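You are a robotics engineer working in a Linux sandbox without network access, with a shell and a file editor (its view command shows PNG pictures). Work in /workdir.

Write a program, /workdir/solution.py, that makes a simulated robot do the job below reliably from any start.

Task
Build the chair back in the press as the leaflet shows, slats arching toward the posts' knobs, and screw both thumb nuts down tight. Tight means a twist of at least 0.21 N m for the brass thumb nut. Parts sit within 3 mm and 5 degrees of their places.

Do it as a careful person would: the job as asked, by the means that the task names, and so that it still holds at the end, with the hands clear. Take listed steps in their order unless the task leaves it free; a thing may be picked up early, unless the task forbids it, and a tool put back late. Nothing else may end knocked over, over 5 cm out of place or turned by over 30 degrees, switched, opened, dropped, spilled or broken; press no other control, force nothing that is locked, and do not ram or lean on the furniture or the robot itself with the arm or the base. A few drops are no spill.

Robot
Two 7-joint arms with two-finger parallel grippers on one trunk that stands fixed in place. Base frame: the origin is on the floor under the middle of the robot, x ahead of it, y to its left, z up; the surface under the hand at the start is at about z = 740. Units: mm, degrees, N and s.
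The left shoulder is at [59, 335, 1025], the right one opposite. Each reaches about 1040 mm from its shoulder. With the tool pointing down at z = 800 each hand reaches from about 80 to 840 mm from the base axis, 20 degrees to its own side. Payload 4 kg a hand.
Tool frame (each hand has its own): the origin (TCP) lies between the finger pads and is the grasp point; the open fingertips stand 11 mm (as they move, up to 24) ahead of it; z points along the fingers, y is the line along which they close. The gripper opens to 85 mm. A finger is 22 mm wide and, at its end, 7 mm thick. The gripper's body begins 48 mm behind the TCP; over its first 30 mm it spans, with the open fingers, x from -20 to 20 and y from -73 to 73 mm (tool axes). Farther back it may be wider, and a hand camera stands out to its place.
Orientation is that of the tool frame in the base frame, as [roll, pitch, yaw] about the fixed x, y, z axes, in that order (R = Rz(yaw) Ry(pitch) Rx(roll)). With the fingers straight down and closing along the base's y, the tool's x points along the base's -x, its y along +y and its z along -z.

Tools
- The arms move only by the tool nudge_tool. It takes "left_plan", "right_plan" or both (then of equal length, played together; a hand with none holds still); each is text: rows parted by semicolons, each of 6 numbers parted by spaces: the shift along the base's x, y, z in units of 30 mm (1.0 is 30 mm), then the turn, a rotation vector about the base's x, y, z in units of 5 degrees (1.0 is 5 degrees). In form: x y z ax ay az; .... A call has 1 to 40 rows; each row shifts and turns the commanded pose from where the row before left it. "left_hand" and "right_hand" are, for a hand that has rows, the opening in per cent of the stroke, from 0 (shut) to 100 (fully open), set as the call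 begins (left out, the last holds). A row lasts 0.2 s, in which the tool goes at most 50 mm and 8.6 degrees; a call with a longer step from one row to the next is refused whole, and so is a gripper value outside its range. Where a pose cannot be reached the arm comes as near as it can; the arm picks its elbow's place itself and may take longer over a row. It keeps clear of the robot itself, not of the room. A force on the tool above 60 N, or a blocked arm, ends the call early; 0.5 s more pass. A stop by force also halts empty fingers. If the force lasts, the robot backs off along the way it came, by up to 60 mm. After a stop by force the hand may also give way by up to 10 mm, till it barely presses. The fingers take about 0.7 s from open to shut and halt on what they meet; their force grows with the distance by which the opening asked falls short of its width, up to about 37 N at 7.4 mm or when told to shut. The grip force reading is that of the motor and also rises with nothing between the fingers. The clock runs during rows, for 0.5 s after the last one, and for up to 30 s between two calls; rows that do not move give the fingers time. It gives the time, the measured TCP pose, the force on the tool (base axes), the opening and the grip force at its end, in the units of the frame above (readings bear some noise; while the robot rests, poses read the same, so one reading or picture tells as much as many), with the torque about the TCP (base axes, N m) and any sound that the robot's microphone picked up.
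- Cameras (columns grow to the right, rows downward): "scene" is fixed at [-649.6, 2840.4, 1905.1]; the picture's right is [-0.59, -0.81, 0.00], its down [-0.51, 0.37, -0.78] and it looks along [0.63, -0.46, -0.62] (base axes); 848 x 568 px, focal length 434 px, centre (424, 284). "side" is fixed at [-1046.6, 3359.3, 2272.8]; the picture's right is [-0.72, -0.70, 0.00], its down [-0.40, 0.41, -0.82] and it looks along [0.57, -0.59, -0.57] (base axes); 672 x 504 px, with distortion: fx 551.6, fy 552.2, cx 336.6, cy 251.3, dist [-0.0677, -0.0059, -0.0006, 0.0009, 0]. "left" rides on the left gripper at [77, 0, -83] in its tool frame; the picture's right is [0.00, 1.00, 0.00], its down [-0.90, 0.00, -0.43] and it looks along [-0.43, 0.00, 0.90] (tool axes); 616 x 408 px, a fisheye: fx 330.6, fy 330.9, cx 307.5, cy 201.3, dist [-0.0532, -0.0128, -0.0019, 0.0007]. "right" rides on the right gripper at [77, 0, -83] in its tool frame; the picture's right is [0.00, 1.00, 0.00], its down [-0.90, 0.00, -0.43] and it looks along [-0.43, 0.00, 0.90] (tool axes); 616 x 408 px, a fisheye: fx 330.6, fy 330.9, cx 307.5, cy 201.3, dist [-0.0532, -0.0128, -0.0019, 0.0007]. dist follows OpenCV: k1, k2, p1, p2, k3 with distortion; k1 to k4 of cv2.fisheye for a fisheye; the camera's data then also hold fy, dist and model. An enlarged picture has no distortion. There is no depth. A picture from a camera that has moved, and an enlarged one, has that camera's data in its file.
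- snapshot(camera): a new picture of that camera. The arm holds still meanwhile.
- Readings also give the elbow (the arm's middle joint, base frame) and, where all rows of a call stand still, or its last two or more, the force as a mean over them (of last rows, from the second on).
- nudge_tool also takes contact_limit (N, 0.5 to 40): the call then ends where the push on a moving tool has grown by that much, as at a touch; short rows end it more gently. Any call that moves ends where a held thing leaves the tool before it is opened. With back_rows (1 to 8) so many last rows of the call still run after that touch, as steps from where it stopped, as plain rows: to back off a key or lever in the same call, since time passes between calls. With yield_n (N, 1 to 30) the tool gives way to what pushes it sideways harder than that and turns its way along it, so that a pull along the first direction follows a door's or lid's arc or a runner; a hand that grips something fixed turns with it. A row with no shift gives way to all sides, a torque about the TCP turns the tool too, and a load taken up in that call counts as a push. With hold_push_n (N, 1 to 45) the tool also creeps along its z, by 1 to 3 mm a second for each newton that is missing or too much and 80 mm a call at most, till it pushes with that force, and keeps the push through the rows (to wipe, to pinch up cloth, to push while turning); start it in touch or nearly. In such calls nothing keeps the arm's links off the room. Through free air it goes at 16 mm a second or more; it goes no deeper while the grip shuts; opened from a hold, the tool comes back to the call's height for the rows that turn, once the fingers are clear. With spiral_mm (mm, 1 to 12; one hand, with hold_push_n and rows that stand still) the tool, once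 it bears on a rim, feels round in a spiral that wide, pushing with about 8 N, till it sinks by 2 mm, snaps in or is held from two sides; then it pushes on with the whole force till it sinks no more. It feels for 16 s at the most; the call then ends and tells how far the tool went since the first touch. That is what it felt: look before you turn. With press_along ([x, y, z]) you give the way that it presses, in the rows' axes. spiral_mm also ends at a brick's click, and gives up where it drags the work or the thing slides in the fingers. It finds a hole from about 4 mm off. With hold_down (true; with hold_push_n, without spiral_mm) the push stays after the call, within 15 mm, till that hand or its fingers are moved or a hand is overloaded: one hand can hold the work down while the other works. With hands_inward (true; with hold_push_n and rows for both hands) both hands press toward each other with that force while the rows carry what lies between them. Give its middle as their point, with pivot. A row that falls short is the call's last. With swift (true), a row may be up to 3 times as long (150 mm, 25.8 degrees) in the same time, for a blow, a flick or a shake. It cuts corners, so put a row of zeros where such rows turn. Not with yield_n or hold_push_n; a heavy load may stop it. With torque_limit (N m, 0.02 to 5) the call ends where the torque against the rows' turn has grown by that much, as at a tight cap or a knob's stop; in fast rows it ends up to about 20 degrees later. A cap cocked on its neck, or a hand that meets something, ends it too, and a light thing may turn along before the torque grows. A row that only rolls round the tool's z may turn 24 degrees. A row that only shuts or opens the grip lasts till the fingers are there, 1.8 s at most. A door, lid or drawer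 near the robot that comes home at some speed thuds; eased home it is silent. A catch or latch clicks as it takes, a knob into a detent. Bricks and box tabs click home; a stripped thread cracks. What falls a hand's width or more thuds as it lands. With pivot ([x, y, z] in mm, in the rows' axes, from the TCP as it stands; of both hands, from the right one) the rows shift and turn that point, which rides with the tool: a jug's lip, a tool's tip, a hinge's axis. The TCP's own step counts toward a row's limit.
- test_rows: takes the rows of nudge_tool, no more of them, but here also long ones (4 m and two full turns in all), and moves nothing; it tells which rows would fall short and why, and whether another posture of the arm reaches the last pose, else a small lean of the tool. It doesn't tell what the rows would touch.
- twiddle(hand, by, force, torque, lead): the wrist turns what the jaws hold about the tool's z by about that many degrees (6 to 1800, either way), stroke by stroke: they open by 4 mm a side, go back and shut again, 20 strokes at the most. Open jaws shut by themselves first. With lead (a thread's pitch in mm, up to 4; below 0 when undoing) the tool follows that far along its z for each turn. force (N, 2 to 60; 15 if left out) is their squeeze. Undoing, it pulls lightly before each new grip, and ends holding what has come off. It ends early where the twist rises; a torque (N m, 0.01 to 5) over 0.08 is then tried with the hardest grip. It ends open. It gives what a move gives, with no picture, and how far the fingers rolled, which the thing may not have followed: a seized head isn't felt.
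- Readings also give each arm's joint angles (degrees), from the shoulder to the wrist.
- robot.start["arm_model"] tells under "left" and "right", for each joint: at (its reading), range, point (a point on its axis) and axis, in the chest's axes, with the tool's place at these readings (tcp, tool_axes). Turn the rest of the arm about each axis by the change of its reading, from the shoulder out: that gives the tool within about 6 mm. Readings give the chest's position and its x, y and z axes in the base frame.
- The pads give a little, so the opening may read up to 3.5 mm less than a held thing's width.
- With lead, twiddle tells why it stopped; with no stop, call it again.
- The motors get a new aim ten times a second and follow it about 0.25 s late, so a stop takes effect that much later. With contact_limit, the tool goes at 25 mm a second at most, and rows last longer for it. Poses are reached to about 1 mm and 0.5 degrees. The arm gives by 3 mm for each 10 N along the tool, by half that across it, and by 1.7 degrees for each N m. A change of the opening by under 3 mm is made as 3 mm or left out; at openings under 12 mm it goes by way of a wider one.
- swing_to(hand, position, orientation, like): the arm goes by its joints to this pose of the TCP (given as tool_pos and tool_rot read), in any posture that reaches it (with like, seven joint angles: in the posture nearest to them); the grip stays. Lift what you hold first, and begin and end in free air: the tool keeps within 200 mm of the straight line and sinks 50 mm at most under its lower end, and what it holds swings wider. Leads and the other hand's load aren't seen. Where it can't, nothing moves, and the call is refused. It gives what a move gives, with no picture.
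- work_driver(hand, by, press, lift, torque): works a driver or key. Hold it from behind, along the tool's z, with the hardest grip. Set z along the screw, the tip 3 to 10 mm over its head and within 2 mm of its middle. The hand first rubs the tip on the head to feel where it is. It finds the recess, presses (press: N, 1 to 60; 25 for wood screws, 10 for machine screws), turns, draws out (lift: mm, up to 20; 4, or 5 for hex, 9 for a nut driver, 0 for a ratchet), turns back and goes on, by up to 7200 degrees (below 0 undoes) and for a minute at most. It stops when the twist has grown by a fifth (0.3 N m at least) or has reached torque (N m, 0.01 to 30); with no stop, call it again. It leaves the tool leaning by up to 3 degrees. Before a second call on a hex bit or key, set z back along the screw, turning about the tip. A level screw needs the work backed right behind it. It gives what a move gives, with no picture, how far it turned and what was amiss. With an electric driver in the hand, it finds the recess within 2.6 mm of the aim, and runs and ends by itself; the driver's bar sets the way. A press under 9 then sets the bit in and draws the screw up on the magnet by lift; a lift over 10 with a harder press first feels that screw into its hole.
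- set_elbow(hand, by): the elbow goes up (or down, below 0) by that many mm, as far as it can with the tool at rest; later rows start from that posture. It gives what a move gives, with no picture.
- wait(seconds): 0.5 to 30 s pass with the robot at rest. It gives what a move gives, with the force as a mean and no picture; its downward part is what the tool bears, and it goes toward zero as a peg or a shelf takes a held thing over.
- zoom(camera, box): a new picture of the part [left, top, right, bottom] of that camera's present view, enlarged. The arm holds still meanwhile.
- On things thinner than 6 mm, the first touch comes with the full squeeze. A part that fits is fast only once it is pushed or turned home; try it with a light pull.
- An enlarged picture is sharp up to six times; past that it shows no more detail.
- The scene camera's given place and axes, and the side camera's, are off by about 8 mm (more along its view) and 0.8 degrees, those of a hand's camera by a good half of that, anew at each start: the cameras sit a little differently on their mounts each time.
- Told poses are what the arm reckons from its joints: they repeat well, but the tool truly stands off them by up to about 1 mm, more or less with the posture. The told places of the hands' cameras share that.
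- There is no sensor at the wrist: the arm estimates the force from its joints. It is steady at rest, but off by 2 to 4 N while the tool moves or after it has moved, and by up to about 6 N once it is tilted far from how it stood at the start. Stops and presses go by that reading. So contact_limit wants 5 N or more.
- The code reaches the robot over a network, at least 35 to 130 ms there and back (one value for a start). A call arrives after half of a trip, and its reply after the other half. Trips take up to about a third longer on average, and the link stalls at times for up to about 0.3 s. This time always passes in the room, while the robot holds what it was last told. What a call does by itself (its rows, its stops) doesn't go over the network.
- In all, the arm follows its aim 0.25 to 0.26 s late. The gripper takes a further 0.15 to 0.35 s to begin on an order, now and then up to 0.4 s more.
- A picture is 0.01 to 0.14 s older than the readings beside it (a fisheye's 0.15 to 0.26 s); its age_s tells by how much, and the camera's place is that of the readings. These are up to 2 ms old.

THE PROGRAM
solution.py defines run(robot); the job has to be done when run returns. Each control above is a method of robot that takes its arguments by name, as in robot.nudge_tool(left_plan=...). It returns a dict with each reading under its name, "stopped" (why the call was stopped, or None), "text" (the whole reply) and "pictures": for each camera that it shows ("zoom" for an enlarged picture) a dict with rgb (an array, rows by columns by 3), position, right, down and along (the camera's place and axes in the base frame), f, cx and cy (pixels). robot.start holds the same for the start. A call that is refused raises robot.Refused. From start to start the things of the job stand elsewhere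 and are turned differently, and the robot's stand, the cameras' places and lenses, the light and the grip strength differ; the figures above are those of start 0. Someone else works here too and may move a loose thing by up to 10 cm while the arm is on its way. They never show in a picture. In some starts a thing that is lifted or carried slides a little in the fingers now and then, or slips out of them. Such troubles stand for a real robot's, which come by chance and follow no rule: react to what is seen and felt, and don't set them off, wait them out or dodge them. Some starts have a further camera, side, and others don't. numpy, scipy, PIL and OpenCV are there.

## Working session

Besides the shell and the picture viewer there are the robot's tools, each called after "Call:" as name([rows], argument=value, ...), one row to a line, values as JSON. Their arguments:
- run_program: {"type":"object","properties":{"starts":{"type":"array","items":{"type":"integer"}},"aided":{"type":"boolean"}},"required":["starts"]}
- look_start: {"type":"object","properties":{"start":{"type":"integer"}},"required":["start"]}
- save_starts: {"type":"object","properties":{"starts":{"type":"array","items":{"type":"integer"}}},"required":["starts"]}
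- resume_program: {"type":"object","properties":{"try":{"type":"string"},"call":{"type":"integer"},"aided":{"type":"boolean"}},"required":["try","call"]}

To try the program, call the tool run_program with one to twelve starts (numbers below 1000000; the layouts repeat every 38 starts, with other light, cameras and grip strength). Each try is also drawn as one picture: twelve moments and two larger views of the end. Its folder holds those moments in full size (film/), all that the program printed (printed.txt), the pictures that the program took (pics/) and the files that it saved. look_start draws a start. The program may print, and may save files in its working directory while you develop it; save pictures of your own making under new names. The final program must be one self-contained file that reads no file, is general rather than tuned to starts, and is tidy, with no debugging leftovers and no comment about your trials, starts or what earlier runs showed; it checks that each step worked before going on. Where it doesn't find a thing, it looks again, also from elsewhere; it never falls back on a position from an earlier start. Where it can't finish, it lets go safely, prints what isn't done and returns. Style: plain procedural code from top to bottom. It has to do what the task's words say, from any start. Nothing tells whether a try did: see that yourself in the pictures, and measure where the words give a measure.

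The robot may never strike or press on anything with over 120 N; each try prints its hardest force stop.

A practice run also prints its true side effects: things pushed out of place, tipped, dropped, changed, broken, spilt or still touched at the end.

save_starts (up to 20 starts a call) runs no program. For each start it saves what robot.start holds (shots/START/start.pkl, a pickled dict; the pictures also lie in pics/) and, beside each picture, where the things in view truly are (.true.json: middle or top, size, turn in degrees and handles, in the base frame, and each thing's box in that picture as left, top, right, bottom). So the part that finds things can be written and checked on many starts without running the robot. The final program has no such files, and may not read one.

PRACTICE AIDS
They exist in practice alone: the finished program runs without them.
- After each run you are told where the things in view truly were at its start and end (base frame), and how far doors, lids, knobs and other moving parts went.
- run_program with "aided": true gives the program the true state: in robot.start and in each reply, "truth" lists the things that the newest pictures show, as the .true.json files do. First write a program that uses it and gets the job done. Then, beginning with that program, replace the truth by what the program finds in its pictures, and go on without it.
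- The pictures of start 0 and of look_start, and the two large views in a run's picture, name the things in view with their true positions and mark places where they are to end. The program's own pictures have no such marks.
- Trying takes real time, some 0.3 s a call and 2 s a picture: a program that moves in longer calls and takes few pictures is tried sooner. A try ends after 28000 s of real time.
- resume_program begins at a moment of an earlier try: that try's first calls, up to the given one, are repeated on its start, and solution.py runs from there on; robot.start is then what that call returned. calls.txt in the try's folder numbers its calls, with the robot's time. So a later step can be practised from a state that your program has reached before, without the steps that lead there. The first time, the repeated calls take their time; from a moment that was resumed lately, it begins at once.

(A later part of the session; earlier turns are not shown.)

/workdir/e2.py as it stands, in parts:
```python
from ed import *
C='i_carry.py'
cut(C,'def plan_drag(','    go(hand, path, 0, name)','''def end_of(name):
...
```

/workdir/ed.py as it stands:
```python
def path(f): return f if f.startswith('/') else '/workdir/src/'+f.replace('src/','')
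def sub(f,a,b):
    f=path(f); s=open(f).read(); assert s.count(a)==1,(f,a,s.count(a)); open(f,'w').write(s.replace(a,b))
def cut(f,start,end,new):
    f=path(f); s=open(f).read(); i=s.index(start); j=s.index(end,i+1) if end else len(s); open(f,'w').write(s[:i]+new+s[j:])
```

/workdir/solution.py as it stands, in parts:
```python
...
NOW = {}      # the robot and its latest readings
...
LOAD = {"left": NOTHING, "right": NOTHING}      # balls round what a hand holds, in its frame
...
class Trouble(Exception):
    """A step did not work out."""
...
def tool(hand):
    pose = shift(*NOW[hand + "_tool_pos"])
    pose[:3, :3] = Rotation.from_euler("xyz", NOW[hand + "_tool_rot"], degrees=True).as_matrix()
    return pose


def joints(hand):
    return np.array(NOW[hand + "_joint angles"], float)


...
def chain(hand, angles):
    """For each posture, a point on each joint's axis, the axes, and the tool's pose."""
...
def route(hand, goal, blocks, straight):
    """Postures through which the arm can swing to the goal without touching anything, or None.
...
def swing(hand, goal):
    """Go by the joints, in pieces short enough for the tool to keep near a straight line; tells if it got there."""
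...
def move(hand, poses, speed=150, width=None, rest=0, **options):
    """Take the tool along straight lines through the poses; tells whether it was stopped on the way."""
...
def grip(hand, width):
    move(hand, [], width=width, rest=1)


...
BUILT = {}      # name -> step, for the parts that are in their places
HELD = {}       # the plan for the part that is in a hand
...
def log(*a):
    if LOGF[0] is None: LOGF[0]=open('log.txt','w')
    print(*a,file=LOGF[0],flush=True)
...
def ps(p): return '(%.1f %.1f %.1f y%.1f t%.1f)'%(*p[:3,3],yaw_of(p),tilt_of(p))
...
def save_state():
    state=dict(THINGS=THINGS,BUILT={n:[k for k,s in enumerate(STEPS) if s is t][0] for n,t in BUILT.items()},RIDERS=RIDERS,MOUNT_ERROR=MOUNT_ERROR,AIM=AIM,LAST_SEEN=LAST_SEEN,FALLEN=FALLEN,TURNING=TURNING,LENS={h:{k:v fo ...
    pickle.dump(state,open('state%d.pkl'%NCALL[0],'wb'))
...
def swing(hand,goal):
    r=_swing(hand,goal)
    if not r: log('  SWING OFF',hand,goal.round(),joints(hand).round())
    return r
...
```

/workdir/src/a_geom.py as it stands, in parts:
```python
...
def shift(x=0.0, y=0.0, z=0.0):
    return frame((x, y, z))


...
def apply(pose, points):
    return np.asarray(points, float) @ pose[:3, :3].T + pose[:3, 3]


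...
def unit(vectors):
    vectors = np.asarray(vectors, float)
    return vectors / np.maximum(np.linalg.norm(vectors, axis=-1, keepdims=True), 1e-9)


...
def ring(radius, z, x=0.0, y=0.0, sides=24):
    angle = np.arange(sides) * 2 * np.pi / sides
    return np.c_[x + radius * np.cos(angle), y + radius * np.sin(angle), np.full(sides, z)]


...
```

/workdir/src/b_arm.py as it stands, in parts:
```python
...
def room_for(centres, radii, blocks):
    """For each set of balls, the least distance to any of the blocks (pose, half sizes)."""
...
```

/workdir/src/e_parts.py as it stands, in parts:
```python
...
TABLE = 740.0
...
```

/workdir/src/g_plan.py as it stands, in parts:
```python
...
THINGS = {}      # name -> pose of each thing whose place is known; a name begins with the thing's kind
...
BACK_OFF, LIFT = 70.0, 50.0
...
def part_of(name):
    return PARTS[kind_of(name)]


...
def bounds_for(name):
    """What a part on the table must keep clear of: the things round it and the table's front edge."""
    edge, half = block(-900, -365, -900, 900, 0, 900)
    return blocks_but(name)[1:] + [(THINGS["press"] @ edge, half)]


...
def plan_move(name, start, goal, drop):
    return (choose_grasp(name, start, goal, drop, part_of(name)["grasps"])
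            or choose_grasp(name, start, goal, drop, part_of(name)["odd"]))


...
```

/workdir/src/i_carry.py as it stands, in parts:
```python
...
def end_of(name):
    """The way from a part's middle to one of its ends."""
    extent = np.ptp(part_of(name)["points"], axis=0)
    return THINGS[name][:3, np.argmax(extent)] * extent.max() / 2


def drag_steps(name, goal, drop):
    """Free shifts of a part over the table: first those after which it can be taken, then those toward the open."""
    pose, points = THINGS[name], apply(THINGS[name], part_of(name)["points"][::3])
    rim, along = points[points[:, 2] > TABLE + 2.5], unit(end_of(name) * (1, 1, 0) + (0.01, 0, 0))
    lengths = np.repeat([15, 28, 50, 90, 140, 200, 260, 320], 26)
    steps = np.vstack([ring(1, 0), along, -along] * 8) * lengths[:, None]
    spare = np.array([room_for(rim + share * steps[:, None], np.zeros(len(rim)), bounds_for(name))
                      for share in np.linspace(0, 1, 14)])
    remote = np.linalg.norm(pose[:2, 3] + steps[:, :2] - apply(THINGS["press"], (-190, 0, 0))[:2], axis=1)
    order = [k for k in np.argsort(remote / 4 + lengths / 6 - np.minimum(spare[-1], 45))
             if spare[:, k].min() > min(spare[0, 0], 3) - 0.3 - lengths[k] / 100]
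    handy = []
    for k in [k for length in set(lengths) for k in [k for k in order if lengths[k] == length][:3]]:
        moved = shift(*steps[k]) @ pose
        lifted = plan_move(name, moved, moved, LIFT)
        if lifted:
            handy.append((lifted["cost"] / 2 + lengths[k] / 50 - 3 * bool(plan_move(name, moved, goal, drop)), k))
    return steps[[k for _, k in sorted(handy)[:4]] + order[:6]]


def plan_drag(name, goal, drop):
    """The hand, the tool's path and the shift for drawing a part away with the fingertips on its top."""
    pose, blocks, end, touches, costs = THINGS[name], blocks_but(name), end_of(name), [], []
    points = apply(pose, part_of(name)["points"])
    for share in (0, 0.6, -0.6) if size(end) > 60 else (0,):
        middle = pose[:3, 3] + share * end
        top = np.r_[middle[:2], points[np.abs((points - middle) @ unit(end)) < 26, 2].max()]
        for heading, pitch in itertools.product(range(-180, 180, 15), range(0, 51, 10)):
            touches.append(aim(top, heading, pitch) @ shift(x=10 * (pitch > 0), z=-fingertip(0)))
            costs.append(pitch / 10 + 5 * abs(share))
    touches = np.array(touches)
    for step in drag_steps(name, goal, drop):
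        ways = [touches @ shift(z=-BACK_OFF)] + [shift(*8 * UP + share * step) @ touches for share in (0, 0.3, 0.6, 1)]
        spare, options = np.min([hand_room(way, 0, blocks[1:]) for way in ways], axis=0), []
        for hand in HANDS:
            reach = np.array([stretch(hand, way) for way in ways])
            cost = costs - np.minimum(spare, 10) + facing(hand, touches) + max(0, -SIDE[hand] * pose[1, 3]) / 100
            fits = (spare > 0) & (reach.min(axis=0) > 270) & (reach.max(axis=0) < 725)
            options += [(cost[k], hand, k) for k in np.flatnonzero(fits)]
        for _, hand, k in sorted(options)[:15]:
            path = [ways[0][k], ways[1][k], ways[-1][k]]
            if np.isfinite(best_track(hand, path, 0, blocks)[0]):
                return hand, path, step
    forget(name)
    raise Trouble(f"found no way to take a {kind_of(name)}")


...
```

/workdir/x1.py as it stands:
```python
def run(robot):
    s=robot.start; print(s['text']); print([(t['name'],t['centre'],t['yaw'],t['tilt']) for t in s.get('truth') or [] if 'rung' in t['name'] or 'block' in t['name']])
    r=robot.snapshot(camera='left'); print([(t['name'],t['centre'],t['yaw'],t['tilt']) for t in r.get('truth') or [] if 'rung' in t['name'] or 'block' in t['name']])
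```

```bash
cd /workdir && python3 - <<'E'
from ed import *
C='i_carry.py'
cut(C,'def drag_steps(','    handy = []','''def free_steps(name):
    """The shifts of a part over the table that nothing bars, those toward the open first.

    It may slide along what it touches. A part that leans on something is only drawn off that, where it can be."""
    def spare_at(points, walls):
        return np.array([room_for(points + share * steps[:, None], np.zeros(len(points)), walls)
                         for share in np.linspace(0, 1, 14)])

    pose, points = THINGS[name], apply(THINGS[name], part_of(name)["points"][::3])
    rim, along = points[points[:, 2] > TABLE + 2.5], unit(end_of(name) * (1, 1, 0) + (0.01, 0, 0))
    lengths, walls = np.repeat([15, 28, 50, 90, 140, 200, 260, 320], 26), bounds_for(name)
    steps = np.vstack([ring(1, 0), along, -along] * 8) * lengths[:, None]
    touched = np.array([room_for(rim[None], np.zeros(len(rim)), [wall])[0] < 3 for wall in walls])
    rubbed = spare_at(rim, list(itertools.compress(walls, touched)))
    spare = spare_at(np.vstack([rim, rim * (1, 1, 0) + (0, 0, TABLE + 3)]), list(itertools.compress(walls, ~touched)))
    free = rubbed.min(axis=0) > rubbed[0, 0] - 0.3 - lengths / 100
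    free &= spare.min(axis=0) > min(1, spare[0, 0] - 0.3)
    room_left = np.minimum(rubbed[-1], spare[-1]).clip(max=45)
    leans = points[:, 2].max() > TABLE + np.ptp(part_of(name)["points"], axis=0).min() + 8
    if leans and (room_left[free & (lengths < 60)] > 3).any():
        free &= lengths < 60
    remote = np.linalg.norm(pose[:2, 3] + steps[:, :2] - apply(THINGS["press"], (-190, 0, 0))[:2], axis=1)
    return steps[free][np.argsort((remote / 4 + lengths / 6 - room_left)[free])]


def drag_steps(name, goal, drop):
    """The shifts worth trying for a part: first those after which it can be gripped."""
    steps = free_steps(name)
    lengths = np.linalg.norm(steps, axis=1).round()
''')
cut(C,'    handy = []','def plan_drag(','''    handy = []
    for k in [k for length in set(lengths) for k in np.flatnonzero(lengths == length)[:3]]:
        moved = shift(*steps[k]) @ THINGS[name]
        if lifted := plan_move(name, moved, moved, LIFT):
            handy.append((lifted["cost"] / 2 + lengths[k] / 50 - 3 * bool(plan_move(name, moved, goal, drop)), k))
    return [*(steps[k] for _, k in sorted(handy)[:4]), *steps[:6]]


''')
E
python3 tdr.py
```

```text
141 (['drag right [  -0. -260.] (642 -44 779 y0 t140)', 'right c4.4', 'stop', 'right c7.1', 'put'], '13s') (453 20 743 y-178 t90)
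148 (['drag right [20. 20.] (610 -154 800 y120 t180)', 'right c6.4', 'stop', 'right c7.6', 'put'], '10s')
130 0 (728 -163 740 y0 t0) (['drag left [-35.  35.] (850 88 787 y-45 t140)', 'left c6.1', 'put'], '25s')
130 45 (728 -163 740 y0 t0) (['drag left [-99.  99.] (850 88 787 y-45 t140)', 'left c6.5', 'put'], '19s')
130 90 (728 -163 740 y0 t0) (['drag left [-173.  100.] (854 126 788 y-45 t150)', 'right c8.7', 'put'], '24s')
130 135 (728 -163 740 y0 t0) (['left c5.9', 'put'], '1s')
```

```bash
cd /workdir && nproc; for f in runs/0{3,4,5}*/log.txt; do k=$(grep -o "put_back raised Trouble('the [a-z]* slipped" $f | awk '{print $4}' | tr '\n' ' '); [ -n "$k" ] && echo -n "${f:5:12}: $k| "; done; echo; ls -d runs/0{3,4,5}*/log.txt | wc -l; cat mk.py; cat sm.sh
```

```text
2
038_start72/: post | 038_start73/: nut | 038_start75/: bar | 043_start42/: nut | 043_start65/: saddle | 043_start73/: nut | 044_start81/: nut | 044_start83/: slat | 044_start86/: post saddle | 044_start91/: nut | 045_start76/: rung | 045_start79/: rung slat slat | 045_start82/: rung slat slat | 045_start87/: rung slat | 046_start103: bar | 046_start92/: slat | 046_start93/: washer | 048_start104: rung | 048_start113: post | 049_start116: bar | 049_start118: post nut | 049_start124: saddle | 051_start130: rung | 053_start148: post | 
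118
import sys,glob
src=''.join(open(f).read().rstrip()+'\n\n\n' for f in sorted(glob.glob('src/*.py'))+sys.argv[1:])
open('solution.py','w').write(src)
#!/bin/bash
# sm.sh RUN [starts] : notable events
r=$(printf %03d $1); shift
for d in $(if [ $# -gt 0 ]; then for s in "$@"; do echo runs/${r}_start$s; done; else ls -d runs/${r}_*; fi); do echo "--- $d"
grep -E '^  !! build|^ (roll_over|goes_in False|plan_stopover|plan_drag|hunt|free_hand)|SWING OFF|REFUSED|=== end|Error|^ audit .*XX' $d/log.txt | sed 's/ \[[0-9.]*s\]$//' | cut -c1-${W:-130} | uniq -c | sed 's/^ *1 //' | head -${N:-25}; done
```

```bash
cd /workdir && cat > xd.py <<'E'
# ---- dev: drop parts at random points of their carry
RNG=[None]; TODO=[]
_travel=travel
def travel(hand,goal,blocks):
    if RNG[0] is None:
        RNG[0]=np.random.default_rng(int(abs(NOW['robot'].start['left_tool_pos'][0]*100+NOW['robot'].start['right_tool_pos'][1]*10))); TODO.extend(pick_drops(RNG[0])); log('drops at',TODO)
    if HELD and HELD['hand']==hand and len(LOAD[hand]) and len(BUILT) in TODO and np.abs(goal-joints(hand)).max()>5:
        stops=route(hand,goal,blocks,True)
        if stops:
            TODO.remove(len(BUILT)); way=np.array([joints(hand)]+list(stops))
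            fine=np.vstack([np.linspace(a,b,30)[1:] for a,b in zip(way,way[1:])]); P=chain(hand,fine)[2]
            s=np.r_[0,np.cumsum(np.linalg.norm(np.diff(P[:,:3,3],axis=0),axis=1))]
            at=RNG[0].uniform(0.03,1)*s[-1]; i=int(np.searchsorted(s,max(0,at-45))); j=min(len(s)-1,int(np.searchsorted(s,at+15)))
            for k in range(i//29): swing(hand,way[k+1])
            swing(hand,fine[i]); move(hand,list(P[i+1:j+1:3]),130,width=HELD['width']+9,rest=3); grip(hand,0)
            log('  !! build DROP',HELD['name'],ps(tool(hand)@HELD['held']))
            raise Trouble('dropped')
    return _travel(hand,goal,blocks)
_call2=call
def call(c,**a):
    if NCALL[0]>=MAXCALL: save_state(); raise SystemExit
    return _call2(c,**a)
E
cat xd.py > x1.py; cat >> x1.py <<'E'
def pick_drops(r): return sorted({int(r.integers(1,3)),int(r.integers(3,5)),int(r.integers(5,7))})
STOP_AFTER=7; MAXCALL=750
E
python3 mk.py x1.py; python3 -c "import ast;ast.parse(open('solution.py').read())"
```

```text
(no output)
```

Call:
run_program(starts=[141,148,149,130,151,152,153,154,155,156], aided=true)

```text
start 141: the program ran to its end; ended at 618 s after 359 calls; force stops 0; side effects: none; picture: runs/056_start141/film.png
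truly, at the start (base frame, mm): ash chair post middle [455.0, 35.0, 754.0], turned -98.0 degrees; ash chair post middle [552.0, -75.0, 754.0], turned -92.0 degrees; short oak rung middle [550.0, 364.0, 818.0], turned -66.0 degrees; short oak rung middle [600.0, 387.0, 818.0], turned -66.0 degrees; short oak rung middle [650.0, 409.0, 818.0], turned -66.0 degrees; arched cherry slat middle [579.0, 298.0, 818.0], turned -66.0 degrees; arched cherry slat middle [629.0, 321.0, 818.0], turned -66.0 degrees; arched cherry slat middle [680.0, 343.0, 818.0], turned -66.0 degrees; walnut saddle block middle [489.0, -269.0, 752.0], turned 6.0 degrees; walnut saddle block middle [576.0, -326.0, 752.0], turned -127.0 degrees; press bar middle [611.0, -24.0, 750.0], turned -91.0 degrees; steel washer middle [740.0, -360.0, 756.0], turned -81.0 degrees; steel washer middle [751.0, -429.0, 756.0], turned -81.0 degrees; brass thumb nut middle [589.0, -416.0, 747.0], turned 161.0 degrees; brass thumb nut middle [524.0, -399.0, 747.0], turned -178.0 degrees; parts block middle [614.0, 356.0, 751.0], turned -66.0 degrees
truly, at the end (base frame, mm): ash chair post middle [703.0, -47.0, 782.0], turned -90.0 degrees; ash chair post middle [552.0, -75.0, 754.0], turned -92.0 degrees; short oak rung middle [703.0, 60.0, 851.0], turned -90.0 degrees; short oak rung middle [571.0, 432.0, 809.0], turned -64.0 degrees; short oak rung middle [703.0, 0.0, 851.0], turned -129.0 degrees; arched cherry slat middle [579.0, 298.0, 818.0], turned -66.0 degrees; arched cherry slat middle [629.0, 321.0, 818.0], turned -66.0 degrees; arched cherry slat middle [680.0, 343.0, 818.0], turned -66.0 degrees; walnut saddle block middle [489.0, -269.0, 752.0], turned 6.0 degrees; walnut saddle block middle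 [576.0, -326.0, 752.0], turned -127.0 degrees; press bar middle [611.0, -24.0, 750.0], turned -91.0 degrees; steel washer middle [740.0, -360.0, 756.0], turned -81.0 degrees; steel washer middle [751.0, -429.0, 756.0], turned -81.0 degrees; brass thumb nut middle [589.0, -416.0, 747.0], turned 161.0 degrees; brass thumb nut middle [524.0, -399.0, 747.0], turned -178.0 degrees
Setback with 2 of 15 parts in place: dropped.
Setback with 3 of 15 parts in place: found no way to take a rung.
Setback with 3 of 15 parts in place: found no way to take a rung.
Setback with 3 of 15 parts in place: found no way to take a rung.
Setback with 3 of 15 parts in place: found no way to take a rung.
Not done: the rungs, the slats, the upper post, the saddles, the bar, the washers, the thumb nuts, tightening the nuts (found no way to take a rung).

start 148: the program ran to its end; ended at 1119 s after 750 calls; force stops 0; side effects: none; picture: runs/056_start148/film.png
truly, at the start (base frame, mm): ash chair post middle [462.0, 22.0, 754.0], turned -94.0 degrees; ash chair post middle [521.0, -8.0, 754.0], turned -90.0 degrees; short oak rung middle [453.0, 387.0, 818.0], turned -89.0 degrees; short oak rung middle [508.0, 388.0, 818.0], turned -89.0 degrees; short oak rung middle [563.0, 389.0, 818.0], turned -89.0 degrees; arched cherry slat middle [455.0, 315.0, 818.0], turned -89.0 degrees; arched cherry slat middle [510.0, 316.0, 818.0], turned -89.0 degrees; arched cherry slat middle [565.0, 317.0, 818.0], turned -89.0 degrees; walnut saddle block middle [438.0, -364.0, 752.0], turned 108.0 degrees; walnut saddle block middle [525.0, -410.0, 752.0], turned -147.0 degrees; press bar middle [598.0, -2.0, 750.0], turned -94.0 degrees; steel washer middle [616.0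, -309.0, 756.0], turned -75.0 degrees; steel washer middle [634.0, -377.0, 756.0], turned -75.0 degrees; brass thumb nut middle [508.0, -332.0, 747.0], turned -125.0 degrees; brass thumb nut middle [812.0, -408.0, 747.0], turned 90.0 degrees; parts block middle [509.0, 355.0, 751.0], turned -89.0 degrees
truly, at the end (base frame, mm): ash chair post middle [703.0, 3.0, 782.0], turned -90.0 degrees; ash chair post middle [521.0, -8.0, 754.0], turned -90.0 degrees; short oak rung middle [703.0, 50.0, 851.0], turned -89.0 degrees; short oak rung middle [703.0, 109.0, 851.0], turned -119.0 degrees; short oak rung middle [703.0, 170.0, 851.0], turned 68.0 degrees; arched cherry slat middle [446.0, 230.0, 760.0], turned 91.0 degrees; arched cherry slat middle [510.0, 316.0, 818.0], turned -89.0 degrees; arched cherry slat middle [703.0, -141.0, 851.0], turned -90.0 degrees; walnut saddle block middle [438.0, -364.0, 752.0], turned 108.0 degrees; walnut saddle block middle [525.0, -410.0, 752.0], turned -147.0 degrees; press bar middle [598.0, -2.0, 750.0], turned -94.0 degrees; steel washer middle [616.0, -309.0, 756.0], turned -75.0 degrees; steel washer middle [634.0, -377.0, 756.0], turned -75.0 degrees; brass thumb nut middle [508.0, -332.0, 747.0], turned -125.0 degrees; brass thumb nut middle [812.0, -408.0, 747.0], turned 90.0 degrees; washer rest middle [625.0, -343.0, 747.0], turned -75.0 degrees
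Setback with 1 of 15 parts in place: dropped.
Setback with 3 of 15 parts in place: dropped.
Setback with 5 of 15 parts in place: dropped.

start 149: the program ran to its end; ended at 1403 s after 756 calls; force stops 0; side effects: none; picture: runs/056_start149/film.png
truly, at the start (base frame, mm): ash chair post middle [443.0, -17.0, 754.0], turned 100.0 degrees; ash chair post middle [542.0, -32.0, 754.0], turned -90.0 degrees; short oak rung middle [543.0, 428.0, 818.0], turned -89.0 degrees; short oak rung middle [598.0, 429.0, 818.0], turned -89.0 degrees; short oak rung middle [653.0, 430.0, 818.0], turned -89.0 degrees; arched cherry slat middle [545.0, 356.0, 818.0], turned -89.0 degrees; arched cherry slat middle [600.0, 357.0, 818.0], turned -89.0 degrees; arched cherry slat middle [655.0, 358.0, 818.0], turned -89.0 degrees; walnut saddle block middle [748.0, -317.0, 752.0], turned -37.0 degrees; walnut saddle block middle [421.0, -396.0, 752.0], turned -149.0 degrees; press bar middle [610.0, 52.0, 750.0], turned -92.0 degrees; steel washer middle [598.0, -291.0, 756.0], turned -71.0 degrees; steel washer middle [621.0, -357.0, 756.0], turned -71.0 degrees; brass thumb nut middle [484.0, -301.0, 747.0], turned -109.0 degrees; brass thumb nut middle [501.0, -389.0, 747.0], turned 46.0 degrees
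truly, at the end (base frame, mm): ash chair post middle [703.0, 3.0, 782.0], turned -90.0 degrees; ash chair post middle [542.0, -32.0, 754.0], turned -90.0 degrees; short oak rung middle [703.0, 110.0, 851.0], turned -150.0 degrees; short oak rung middle [703.0, 50.0, 851.0], turned -120.0 degrees; short oak rung middle [703.0, 170.0, 851.0], turned -152.0 degrees; arched cherry slat middle [634.0, -115.0, 743.0], turned -180.0 degrees; arched cherry slat middle [703.0, -81.0, 851.0], turned -90.0 degrees; arched cherry slat middle [703.0, -141.0, 851.0], turned -90.0 degrees; walnut saddle block middle [748.0, -317.0, 752.0], turned -37.0 degrees; walnut saddle block middle [421.0, -396.0, 752.0], turned -149.0 degrees; press bar middle [607.0, 52.0, 750.0], turned -93.0 degrees; steel washer middle [598.0, -291.0, 756.0], turned -71.0 degrees; steel washer middle [621.0, -357.0, 756.0], turned -71.0 degrees; brass thumb nut middle [484.0, -301.0, 747.0], turned -109.0 degrees; brass thumb nut middle [501.0, -389.0, 747.0], turned 46.0 degrees; washer rest middle [609.0, -324.0, 747.0], turned -71.0 degrees
Setback with 1 of 15 parts in place: dropped.
Setback with 3 of 15 parts in place: dropped.
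Setback with 6 of 15 parts in place: dropped.
Setback with 6 of 15 parts in place: the slat did not stay in its place.

start 130: the program ran to its end; ended at 694 s after 425 calls; force stops 0; side effects: none; picture: runs/056_start130/film.png
truly, at the start (base frame, mm): ash chair post middle [344.0, -65.0, 754.0], turned -95.0 degrees; ash chair post middle [422.0, -12.0, 754.0], turned -91.0 degrees; short oak rung middle [465.0, 371.0, 818.0], turned -99.0 degrees; short oak rung middle [519.0, 363.0, 818.0], turned -99.0 degrees; short oak rung middle [573.0, 354.0, 818.0], turned -99.0 degrees; arched cherry slat middle [453.0, 300.0, 818.0], turned -99.0 degrees; arched cherry slat middle [508.0, 292.0, 818.0], turned -99.0 degrees; arched cherry slat middle [562.0, 283.0, 818.0], turned -99.0 degrees; walnut saddle block middle [447.0, -367.0, 752.0], turned 13.0 degrees; walnut saddle block middle [515.0, -376.0, 752.0], turned 116.0 degrees; press bar middle [485.0, -20.0, 750.0], turned -89.0 degrees; steel washer middle [630.0, -370.0, 756.0], turned -113.0 degrees; steel washer middle [602.0, -434.0, 756.0], turned -113.0 degrees; brass thumb nut middle [317.0, -358.0, 747.0], turned 31.0 degrees; brass thumb nut middle [380.0, -419.0, 747.0], turned 142.0 degrees; parts block middle [514.0, 330.0, 751.0], turned -99.0 degrees
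truly, at the end (base frame, mm): ash chair post middle [603.0, -47.0, 782.0], turned -90.0 degrees; ash chair post middle [422.0, -12.0, 754.0], turned -91.0 degrees; short oak rung middle [603.0, 60.0, 851.0], turned -150.0 degrees; short oak rung middle [603.0, 0.0, 851.0], turned -166.0 degrees; short oak rung middle [603.0, 120.0, 851.0], turned -10.0 degrees; arched cherry slat middle [603.0, -71.0, 851.0], turned -90.0 degrees; arched cherry slat middle [603.0, -192.0, 851.0], turned -90.0 degrees; arched cherry slat middle [603.0, -131.0, 851.0], turned -90.0 degrees; walnut saddle block middle [447.0, -367.0, 752.0], turned 13.0 degrees; walnut saddle block middle [515.0, -376.0, 752.0], turned 116.0 degrees; press bar middle [485.0, -20.0, 750.0], turned -89.0 degrees; steel washer middle [630.0, -370.0, 756.0], turned -113.0 degrees; steel washer middle [602.0, -434.0, 756.0], turned -113.0 degrees; brass thumb nut middle [380.0, -419.0, 747.0], turned 142.0 degrees; leaflet middle [823.0, -160.0, 873.0], turned -90.0 degrees; parts block middle [512.0, 330.0, 751.0], turned -100.0 degrees
Setback with 1 of 15 parts in place: dropped.
Setback with 4 of 15 parts in place: dropped.
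Setback with 5 of 15 parts in place: dropped.

start 151: the program ran to its end; ended at 731 s after 417 calls; force stops 0; side effects: none; picture: runs/056_start151/film.png
truly, at the start (base frame, mm): ash chair post middle [456.0, 90.0, 754.0], turned -90.0 degrees; ash chair post middle [513.0, -40.0, 754.0], turned -90.0 degrees; short oak rung middle [519.0, 438.0, 818.0], turned -79.0 degrees; short oak rung middle [573.0, 448.0, 818.0], turned -79.0 degrees; short oak rung middle [627.0, 458.0, 818.0], turned -79.0 degrees; arched cherry slat middle [532.0, 367.0, 818.0], turned -79.0 degrees; arched cherry slat middle [587.0, 377.0, 818.0], turned -79.0 degrees; arched cherry slat middle [641.0, 388.0, 818.0], turned -79.0 degrees; walnut saddle block middle [437.0, -164.0, 752.0], turned -2.0 degrees; walnut saddle block middle [479.0, -392.0, 752.0], turned -98.0 degrees; press bar middle [605.0, 7.0, 750.0], turned -96.0 degrees; steel washer middle [666.0, -325.0, 756.0], turned -75.0 degrees; steel washer middle [684.0, -393.0, 756.0], turned -75.0 degrees; brass thumb nut middle [577.0, -399.0, 747.0], turned 32.0 degrees; brass thumb nut middle [507.0, -317.0, 747.0], turned -146.0 degrees
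truly, at the end (base frame, mm): ash chair post middle [703.0, 2.0, 782.0], turned -90.0 degrees; ash chair post middle [513.0, -40.0, 754.0], turned -90.0 degrees; short oak rung middle [703.0, 110.0, 851.0], turned -135.0 degrees; short oak rung middle [703.0, 49.0, 851.0], turned -135.0 degrees; short oak rung middle [703.0, 169.0, 851.0], turned -46.0 degrees; arched cherry slat middle [703.0, -82.0, 851.0], turned -90.0 degrees; arched cherry slat middle [703.0, -22.0, 851.0], turned -90.0 degrees; arched cherry slat middle [703.0, -142.0, 851.0], turned -90.0 degrees; walnut saddle block middle [437.0, -164.0, 752.0], turned -2.0 degrees; walnut saddle block middle [479.0, -392.0, 752.0], turned -98.0 degrees; press bar middle [605.0, 7.0, 750.0], turned -96.0 degrees; steel washer middle [666.0, -325.0, 756.0], turned -75.0 degrees; steel washer middle [684.0, -393.0, 756.0], turned -75.0 degrees; brass thumb nut middle [577.0, -399.0, 747.0], turned 32.0 degrees; brass thumb nut middle [507.0, -317.0, 747.0], turned -146.0 degrees; leaflet middle [871.0, -157.0, 873.0], turned -97.0 degrees
Setback with 1 of 15 parts in place: dropped.
Setback with 3 of 15 parts in place: found no free way for the rung.
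Setback with 3 of 15 parts in place: found no free way for the rung.
Setback with 5 of 15 parts in place: dropped.

start 152: the program ran to its end; ended at 1485 s after 753 calls; force stops 0; side effects: none; picture: runs/056_start152/film.png
truly, at the start (base frame, mm): ash chair post middle [361.0, -34.0, 754.0], turned -92.0 degrees; ash chair post middle [419.0, 93.0, 754.0], turned -89.0 degrees; short oak rung middle [450.0, 454.0, 818.0], turned -90.0 degrees; short oak rung middle [505.0, 454.0, 818.0], turned -90.0 degrees; short oak rung middle [560.0, 454.0, 818.0], turned -90.0 degrees; arched cherry slat middle [451.0, 382.0, 818.0], turned -90.0 degrees; arched cherry slat middle [506.0, 382.0, 818.0], turned -90.0 degrees; arched cherry slat middle [561.0, 382.0, 818.0], turned -90.0 degrees; walnut saddle block middle [436.0, -351.0, 752.0], turned -29.0 degrees; walnut saddle block middle [341.0, -377.0, 752.0], turned -174.0 degrees; press bar middle [521.0, 27.0, 750.0], turned -88.0 degrees; steel washer middle [621.0, -319.0, 756.0], turned -107.0 degrees; steel washer middle [601.0, -386.0, 756.0], turned -107.0 degrees; brass thumb nut middle [357.0, -292.0, 747.0], turned -87.0 degrees; brass thumb nut middle [414.0, -417.0, 747.0], turned -67.0 degrees; washer rest middle [611.0, -352.0, 747.0], turned -107.0 degrees
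truly, at the end (base frame, mm): ash chair post middle [603.0, 3.0, 782.0], turned -90.0 degrees; ash chair post middle [419.0, 93.0, 754.0], turned -89.0 degrees; short oak rung middle [603.0, 110.0, 851.0], turned 180.0 degrees; short oak rung middle [557.0, 117.0, 746.0], turned 1.0 degrees; short oak rung middle [603.0, 50.0, 851.0], turned -135.0 degrees; arched cherry slat middle [451.0, 382.0, 818.0], turned -90.0 degrees; arched cherry slat middle [509.0, 382.0, 818.0], turned -90.0 degrees; arched cherry slat middle [561.0, 382.0, 818.0], turned -90.0 degrees; walnut saddle block middle [436.0, -351.0, 752.0], turned -29.0 degrees; walnut saddle block middle [341.0, -377.0, 752.0], turned -174.0 degrees; press bar middle [517.0, 28.0, 750.0], turned -87.0 degrees; steel washer middle [621.0, -319.0, 756.0], turned -107.0 degrees; steel washer middle [601.0, -386.0, 756.0], turned -107.0 degrees; brass thumb nut middle [357.0, -292.0, 747.0], turned -87.0 degrees; brass thumb nut middle [414.0, -417.0, 747.0], turned -67.0 degrees; parts block middle [505.0, 421.0, 751.0], turned -90.0 degrees
Setback with 2 of 15 parts in place: dropped.
Setback with 3 of 15 parts in place: the rung did not stay in its place.
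Setback with 3 of 15 parts in place: the rung did not stay in its place.

start 153: the program ran to its end; ended at 788 s after 492 calls; force stops 0; side effects: none; picture: runs/056_start153/film.png
truly, at the start (base frame, mm): ash chair post middle [561.0, -47.0, 754.0], turned -90.0 degrees; ash chair post middle [624.0, -101.0, 754.0], turned -91.0 degrees; short oak rung middle [617.0, 385.0, 818.0], turned -105.0 degrees; short oak rung middle [671.0, 371.0, 818.0], turned -105.0 degrees; short oak rung middle [724.0, 356.0, 818.0], turned -105.0 degrees; arched cherry slat middle [598.0, 316.0, 818.0], turned -105.0 degrees; arched cherry slat middle [652.0, 301.0, 818.0], turned -105.0 degrees; arched cherry slat middle [705.0, 287.0, 818.0], turned -105.0 degrees; walnut saddle block middle [542.0, -288.0, 752.0], turned -94.0 degrees; walnut saddle block middle [527.0, -366.0, 752.0], turned -126.0 degrees; press bar middle [691.0, -89.0, 750.0], turned -91.0 degrees; steel washer middle [785.0, -344.0, 756.0], turned -103.0 degrees; steel washer middle [769.0, -412.0, 756.0], turned -103.0 degrees; brass thumb nut middle [633.0, -411.0, 747.0], turned -8.0 degrees; brass thumb nut middle [503.0, -145.0, 747.0], turned -143.0 degrees
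truly, at the end (base frame, mm): ash chair post middle [803.0, -47.0, 782.0], turned -90.0 degrees; ash chair post middle [624.0, -101.0, 754.0], turned -91.0 degrees; short oak rung middle [803.0, 0.0, 851.0], turned -165.0 degrees; short oak rung middle [803.0, 60.0, 851.0], turned -150.0 degrees; short oak rung middle [803.0, 120.0, 851.0], turned 120.0 degrees; arched cherry slat middle [803.0, -71.0, 851.0], turned -90.0 degrees; arched cherry slat middle [803.0, -131.0, 851.0], turned -90.0 degrees; arched cherry slat middle [803.0, -191.0, 851.0], turned -90.0 degrees; walnut saddle block middle [542.0, -288.0, 752.0], turned -94.0 degrees; walnut saddle block middle [527.0, -366.0, 752.0], turned -126.0 degrees; press bar middle [691.0, -89.0, 750.0], turned -91.0 degrees; steel washer middle [785.0, -344.0, 756.0], turned -103.0 degrees; steel washer middle [769.0, -412.0, 756.0], turned -103.0 degrees; brass thumb nut middle [633.0, -411.0, 747.0], turned -8.0 degrees; brass thumb nut middle [503.0, -145.0, 747.0], turned -143.0 degrees; washer rest middle [777.0, -378.0, 747.0], turned -103.0 degrees
Setback with 0 of 15 parts in place: cannot reach there for the post.
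Setback with 1 of 15 parts in place: dropped.
Setback with 3 of 15 parts in place: dropped.
Setback with 6 of 15 parts in place: dropped.

start 154: the program ran to its end; ended at 1065 s after 750 calls; force stops 0; side effects: none; picture: runs/056_start154/film.png
truly, at the start (base frame, mm): ash chair post middle [465.0, -40.0, 754.0], turned 95.0 degrees; ash chair post middle [573.0, -22.0, 754.0], turned -89.0 degrees; short oak rung middle [454.0, 403.0, 818.0], turned -93.0 degrees; short oak rung middle [509.0, 401.0, 818.0], turned -93.0 degrees; short oak rung middle [564.0, 398.0, 818.0], turned -93.0 degrees; arched cherry slat middle [450.0, 332.0, 818.0], turned -93.0 degrees; arched cherry slat middle [505.0, 329.0, 818.0], turned -93.0 degrees; arched cherry slat middle [560.0, 326.0, 818.0], turned -93.0 degrees; walnut saddle block middle [416.0, -373.0, 752.0], turned 2.0 degrees; walnut saddle block middle [472.0, -301.0, 752.0], turned -94.0 degrees; press bar middle [634.0, 12.0, 750.0], turned -91.0 degrees; steel washer middle [670.0, -331.0, 756.0], turned -102.0 degrees; steel washer middle [656.0, -400.0, 756.0], turned -102.0 degrees; brass thumb nut middle [503.0, -415.0, 747.0], turned 46.0 degrees; brass thumb nut middle [569.0, -384.0, 747.0], turned -174.0 degrees; parts block middle [507.0, 368.0, 751.0], turned -93.0 degrees
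truly, at the end (base frame, mm): ash chair post middle [703.0, 2.0, 782.0], turned -90.0 degrees; ash chair post middle [573.0, -22.0, 754.0], turned -89.0 degrees; short oak rung middle [703.0, 49.0, 851.0], turned -105.0 degrees; short oak rung middle [703.0, 109.0, 851.0], turned -150.0 degrees; short oak rung middle [703.0, 169.0, 851.0], turned 92.0 degrees; arched cherry slat middle [703.0, -82.0, 851.0], turned -90.0 degrees; arched cherry slat middle [597.0, 32.0, 759.0], turned 96.0 degrees; arched cherry slat middle [703.0, -142.0, 851.0], turned -90.0 degrees; walnut saddle block middle [416.0, -373.0, 752.0], turned 2.0 degrees; walnut saddle block middle [472.0, -301.0, 752.0], turned -94.0 degrees; press bar middle [634.0, 12.0, 750.0], turned -91.0 degrees; steel washer middle [670.0, -331.0, 756.0], turned -102.0 degrees; steel washer middle [656.0, -400.0, 756.0], turned -102.0 degrees; brass thumb nut middle [503.0, -415.0, 747.0], turned 46.0 degrees; brass thumb nut middle [569.0, -384.0, 747.0], turned -174.0 degrees; washer rest middle [663.0, -366.0, 747.0], turned -102.0 degrees
Setback with 2 of 15 parts in place: dropped.
Setback with 3 of 15 parts in place: dropped.
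Setback with 6 of 15 parts in place: dropped.
Setback with 6 of 15 parts in place: could not get hold of the slat.
Setback with 6 of 15 parts in place: the slat is not where it was.

start 155: the program ran to its end; ended at 308 s after 200 calls; force stops 0; side effects: none; picture: runs/056_start155/film.png
truly, at the start (base frame, mm): ash chair post middle [454.0, 49.0, 754.0], turned -96.0 degrees; ash chair post middle [523.0, -13.0, 754.0], turned -91.0 degrees; short oak rung middle [462.0, 393.0, 818.0], turned -68.0 degrees; short oak rung middle [513.0, 413.0, 818.0], turned -68.0 degrees; short oak rung middle [564.0, 434.0, 818.0], turned -68.0 degrees; arched cherry slat middle [489.0, 326.0, 818.0], turned -68.0 degrees; arched cherry slat middle [540.0, 347.0, 818.0], turned -68.0 degrees; arched cherry slat middle [591.0, 367.0, 818.0], turned -68.0 degrees; walnut saddle block middle [503.0, -277.0, 752.0], turned -51.0 degrees; walnut saddle block middle [501.0, -353.0, 752.0], turned 95.0 degrees; press bar middle [579.0, -18.0, 750.0], turned -90.0 degrees; steel washer middle [658.0, -326.0, 756.0], turned -95.0 degrees; steel washer middle [652.0, -395.0, 756.0], turned -95.0 degrees; brass thumb nut middle [730.0, -393.0, 747.0], turned 175.0 degrees; brass thumb nut middle [577.0, -347.0, 747.0], turned -102.0 degrees
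truly, at the end (base frame, mm): ash chair post middle [703.0, 3.0, 782.0], turned -90.0 degrees; ash chair post middle [523.0, -13.0, 754.0], turned -91.0 degrees; short oak rung middle [703.0, 110.0, 851.0], turned -75.0 degrees; short oak rung middle [703.0, 50.0, 851.0], turned -90.0 degrees; short oak rung middle [574.0, 440.0, 831.0], turned -63.0 degrees; arched cherry slat middle [489.0, 326.0, 818.0], turned -68.0 degrees; arched cherry slat middle [540.0, 346.0, 818.0], turned -68.0 degrees; arched cherry slat middle [591.0, 367.0, 818.0], turned -68.0 degrees; walnut saddle block middle [503.0, -277.0, 752.0], turned -51.0 degrees; walnut saddle block middle [501.0, -353.0, 752.0], turned 95.0 degrees; press bar middle [579.0, -18.0, 750.0], turned -90.0 degrees; steel washer middle [658.0, -326.0, 756.0], turned -95.0 degrees; steel washer middle [652.0, -395.0, 756.0], turned -95.0 degrees; brass thumb nut middle [730.0, -393.0, 747.0], turned 175.0 degrees; brass thumb nut middle [577.0, -347.0, 747.0], turned -102.0 degrees
Setback with 1 of 15 parts in place: dropped.
Setback with 3 of 15 parts in place: found no way to take a rung.
Setback with 3 of 15 parts in place: found no way to take a rung.
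Setback with 3 of 15 parts in place: found no way to take a rung.
Setback with 3 of 15 parts in place: found no way to take a rung.
Not done: the rungs, the slats, the upper post, the saddles, the bar, the washers, the thumb nuts, tightening the nuts (found no way to take a rung).

start 156: the program ran to its end; ended at 1408 s after 728 calls; force stops 0; side effects: none; picture: runs/056_start156/film.png
truly, at the start (base frame, mm): ash chair post middle [485.0, -1.0, 754.0], turned -88.0 degrees; ash chair post middle [593.0, -47.0, 754.0], turned -91.0 degrees; short oak rung middle [565.0, 401.0, 818.0], turned -120.0 degrees; short oak rung middle [613.0, 374.0, 818.0], turned -120.0 degrees; short oak rung middle [661.0, 347.0, 818.0], turned -120.0 degrees; arched cherry slat middle [529.0, 339.0, 818.0], turned -120.0 degrees; arched cherry slat middle [577.0, 311.0, 818.0], turned -120.0 degrees; arched cherry slat middle [625.0, 284.0, 818.0], turned -120.0 degrees; walnut saddle block middle [873.0, -462.0, 752.0], turned -132.0 degrees; walnut saddle block middle [625.0, -392.0, 752.0], turned -90.0 degrees; press bar middle [661.0, -56.0, 750.0], turned -88.0 degrees; steel washer middle [728.0, -367.0, 756.0], turned -98.0 degrees; steel washer middle [719.0, -436.0, 756.0], turned -98.0 degrees; brass thumb nut middle [594.0, -328.0, 747.0], turned 54.0 degrees; brass thumb nut middle [507.0, -468.0, 747.0], turned -125.0 degrees
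truly, at the end (base frame, mm): ash chair post middle [753.0, -47.0, 782.0], turned -90.0 degrees; ash chair post middle [593.0, -47.0, 754.0], turned -91.0 degrees; short oak rung middle [753.0, 60.0, 851.0], turned -135.0 degrees; short oak rung middle [753.0, 0.0, 851.0], turned -150.0 degrees; short oak rung middle [698.0, 123.0, 746.0], turned 178.0 degrees; arched cherry slat middle [534.0, 336.0, 818.0], turned -120.0 degrees; arched cherry slat middle [577.0, 311.0, 818.0], turned -120.0 degrees; arched cherry slat middle [620.0, 287.0, 818.0], turned -120.0 degrees; walnut saddle block middle [873.0, -462.0, 752.0], turned -132.0 degrees; walnut saddle block middle [625.0, -392.0, 752.0], turned -90.0 degrees; press bar middle [660.0, -57.0, 750.0], turned -88.0 degrees; steel washer middle [728.0, -367.0, 756.0], turned -98.0 degrees; steel washer middle [719.0, -436.0, 756.0], turned -98.0 degrees; brass thumb nut middle [594.0, -328.0, 747.0], turned 54.0 degrees; brass thumb nut middle [507.0, -468.0, 747.0], turned -125.0 degrees
Setback with 1 of 15 parts in place: dropped.
Setback with 3 of 15 parts in place: could not get hold of the rung.
Setback with 3 of 15 parts in place: could not get hold of the rung.
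Setback with 3 of 15 parts in place: the rung did not stay in its place.
Setback with 3 of 15 parts in place: could not get hold of the rung.
Setback with 3 of 15 parts in place: could not get hold of the rung.
Not done: the rungs, the slats, the upper post, the saddles, the bar, the washers, the thumb nuts, tightening the nuts (could not get hold of the rung).
```

```bash
cd /workdir && ls && wc -l src/* && cat sm.sh && cat mk.py fin.py
```

```text
c1.txt
c2.txt
cal1.py
col.py
col2.py
cover.py
cs.py
cv1.py
det1.py
devlib.py
devtruth.py
dimfit.py
dry.py
dryall.sh
dv.py
e1.py
e2.py
e3.py
e4.py
e5.py
e6.py
e7.py
e8.py
e9.py
ed.py
ev.py
exp.py
exp2.py
exp3.py
fin.py
final_v1.txt
fing.py
fing2.py
fing3.py
fv.py
gaps.py
geo1.py
geo2.py
geo3.py
ik1.py
leaf.pkl
lf.py
lf2.py
lf3.py
lg.sh
mix0.pkl
mix1.pkl
mixes.py
mk.py
mm.py
mont.py
nutfit.py
off.py
ov.py
pics
pm.py
presses.pkl
pv.py
rf.py
runs
s1.py
sad.pkl
sad.py
sad2.py
sad3.npy
sad3.py
shots
sm.sh
solution.py
src
src_bak1
src_bak2
src_bak3
src_bak4
src_bak5
src_bak6
src_bak7
src_v1
st.py
start0
stk.py
t1.py
t10.py
t100.py
t11.py
t12.py
t141.py
t148.py
t149.py
t149b.py
t2.py
t3.py
t4.py
t5.py
t6.py
t7.py
t8.py
t83.py
t9.py
tdr.py
tmp1.py
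tq.py
v
vis.py
why.py
why2.py
x1.py
x2.py
x3.py
x4.py
x5.py
x6.py
xd.py
xr.py
xs.py
   136 src/a_geom.py
   373 src/b_arm.py
   174 src/c_fit.py
    94 src/d_look.py
   157 src/e_parts.py
   115 src/f_find.py
   234 src/g_plan.py
   378 src/h_survey.py
   474 src/i_carry.py
   115 src/j_screw.py
    66 src/k_run.py
    88 src/z_log.py
  2404 total
#!/bin/bash
# sm.sh RUN [starts] : notable events
r=$(printf %03d $1); shift
for d in $(if [ $# -gt 0 ]; then for s in "$@"; do echo runs/${r}_start$s; done; else ls -d runs/${r}_*; fi); do echo "--- $d"
grep -E '^  !! build|^ (roll_over|goes_in False|plan_stopover|plan_drag|hunt|free_hand)|SWING OFF|REFUSED|=== end|Error|^ audit .*XX' $d/log.txt | sed 's/ \[[0-9.]*s\]$//' | cut -c1-${W:-130} | uniq -c | sed 's/^ *1 //' | head -${N:-25}; done
import sys,glob
src=''.join(open(f).read().rstrip()+'\n\n\n' for f in sorted(glob.glob('src/*.py'))+sys.argv[1:])
open('solution.py','w').write(src)
import glob,ast,re,collections
src='\n\n\n'.join(open(f).read().rstrip() for f in sorted(glob.glob('src/*.py')) if 'z_log' not in f)+'\n'
open('solution.py','w').write(src)
tree=ast.parse(src); used=collections.Counter(n.id for n in ast.walk(tree) if isinstance(n,ast.Name) and isinstance(n.ctx,ast.Load))
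top=set()
for n in tree.body:
    if isinstance(n,(ast.FunctionDef,ast.ClassDef)): top.add(n.name)
    elif isinstance(n,ast.Assign): top|={m.id for t in n.targets for m in ast.walk(t) if isinstance(m,ast.Name)}
    elif isinstance(n,(ast.Import,ast.ImportFrom)): top|={a.asname or a.name for a in n.names}
print('unused top:',sorted(t for t in top if not used[t]))
import builtins
for f in ast.walk(tree):
    if isinstance(f,ast.FunctionDef):
        st={n.id for n in ast.walk(f) if isinstance(n,ast.Name) and isinstance(n.ctx,ast.Store)}|{a.arg for g in ast.walk(f) if isinstance(g,(ast.FunctionDef,ast.Lambda)) for a in g.args.args+([g.args.vararg] if g.args.vararg else [])+([g.args.kwarg] if g.args.kwarg else [])}
        ld={n.id for n in ast.walk(f) if isinstance(n,ast.Name) and isinstance(n.ctx,ast.Load)}
        if st-ld-{'_'}: print('unused in',f.name,st-ld-{'_'})
        if f in tree.body:
            inner={g.name for g in ast.walk(f) if isinstance(g,ast.FunctionDef)}|{h.name for h in ast.walk(f) if isinstance(h,ast.ExceptHandler)}
            if ld-st-top-inner-set(dir(builtins)): print('UNDEFINED in',f.name,ld-st-top-inner-set(dir(builtins)))
print(len(src.split('\n')),'lines; longest',max(map(len,src.split('\n'))))
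print([l.strip()[:90] for l in src.split('\n') if re.search(r'truth|\bopen\(|pickle|print\(|trial|debug|TODO|earlier|\bstarts? \d',l)])
```

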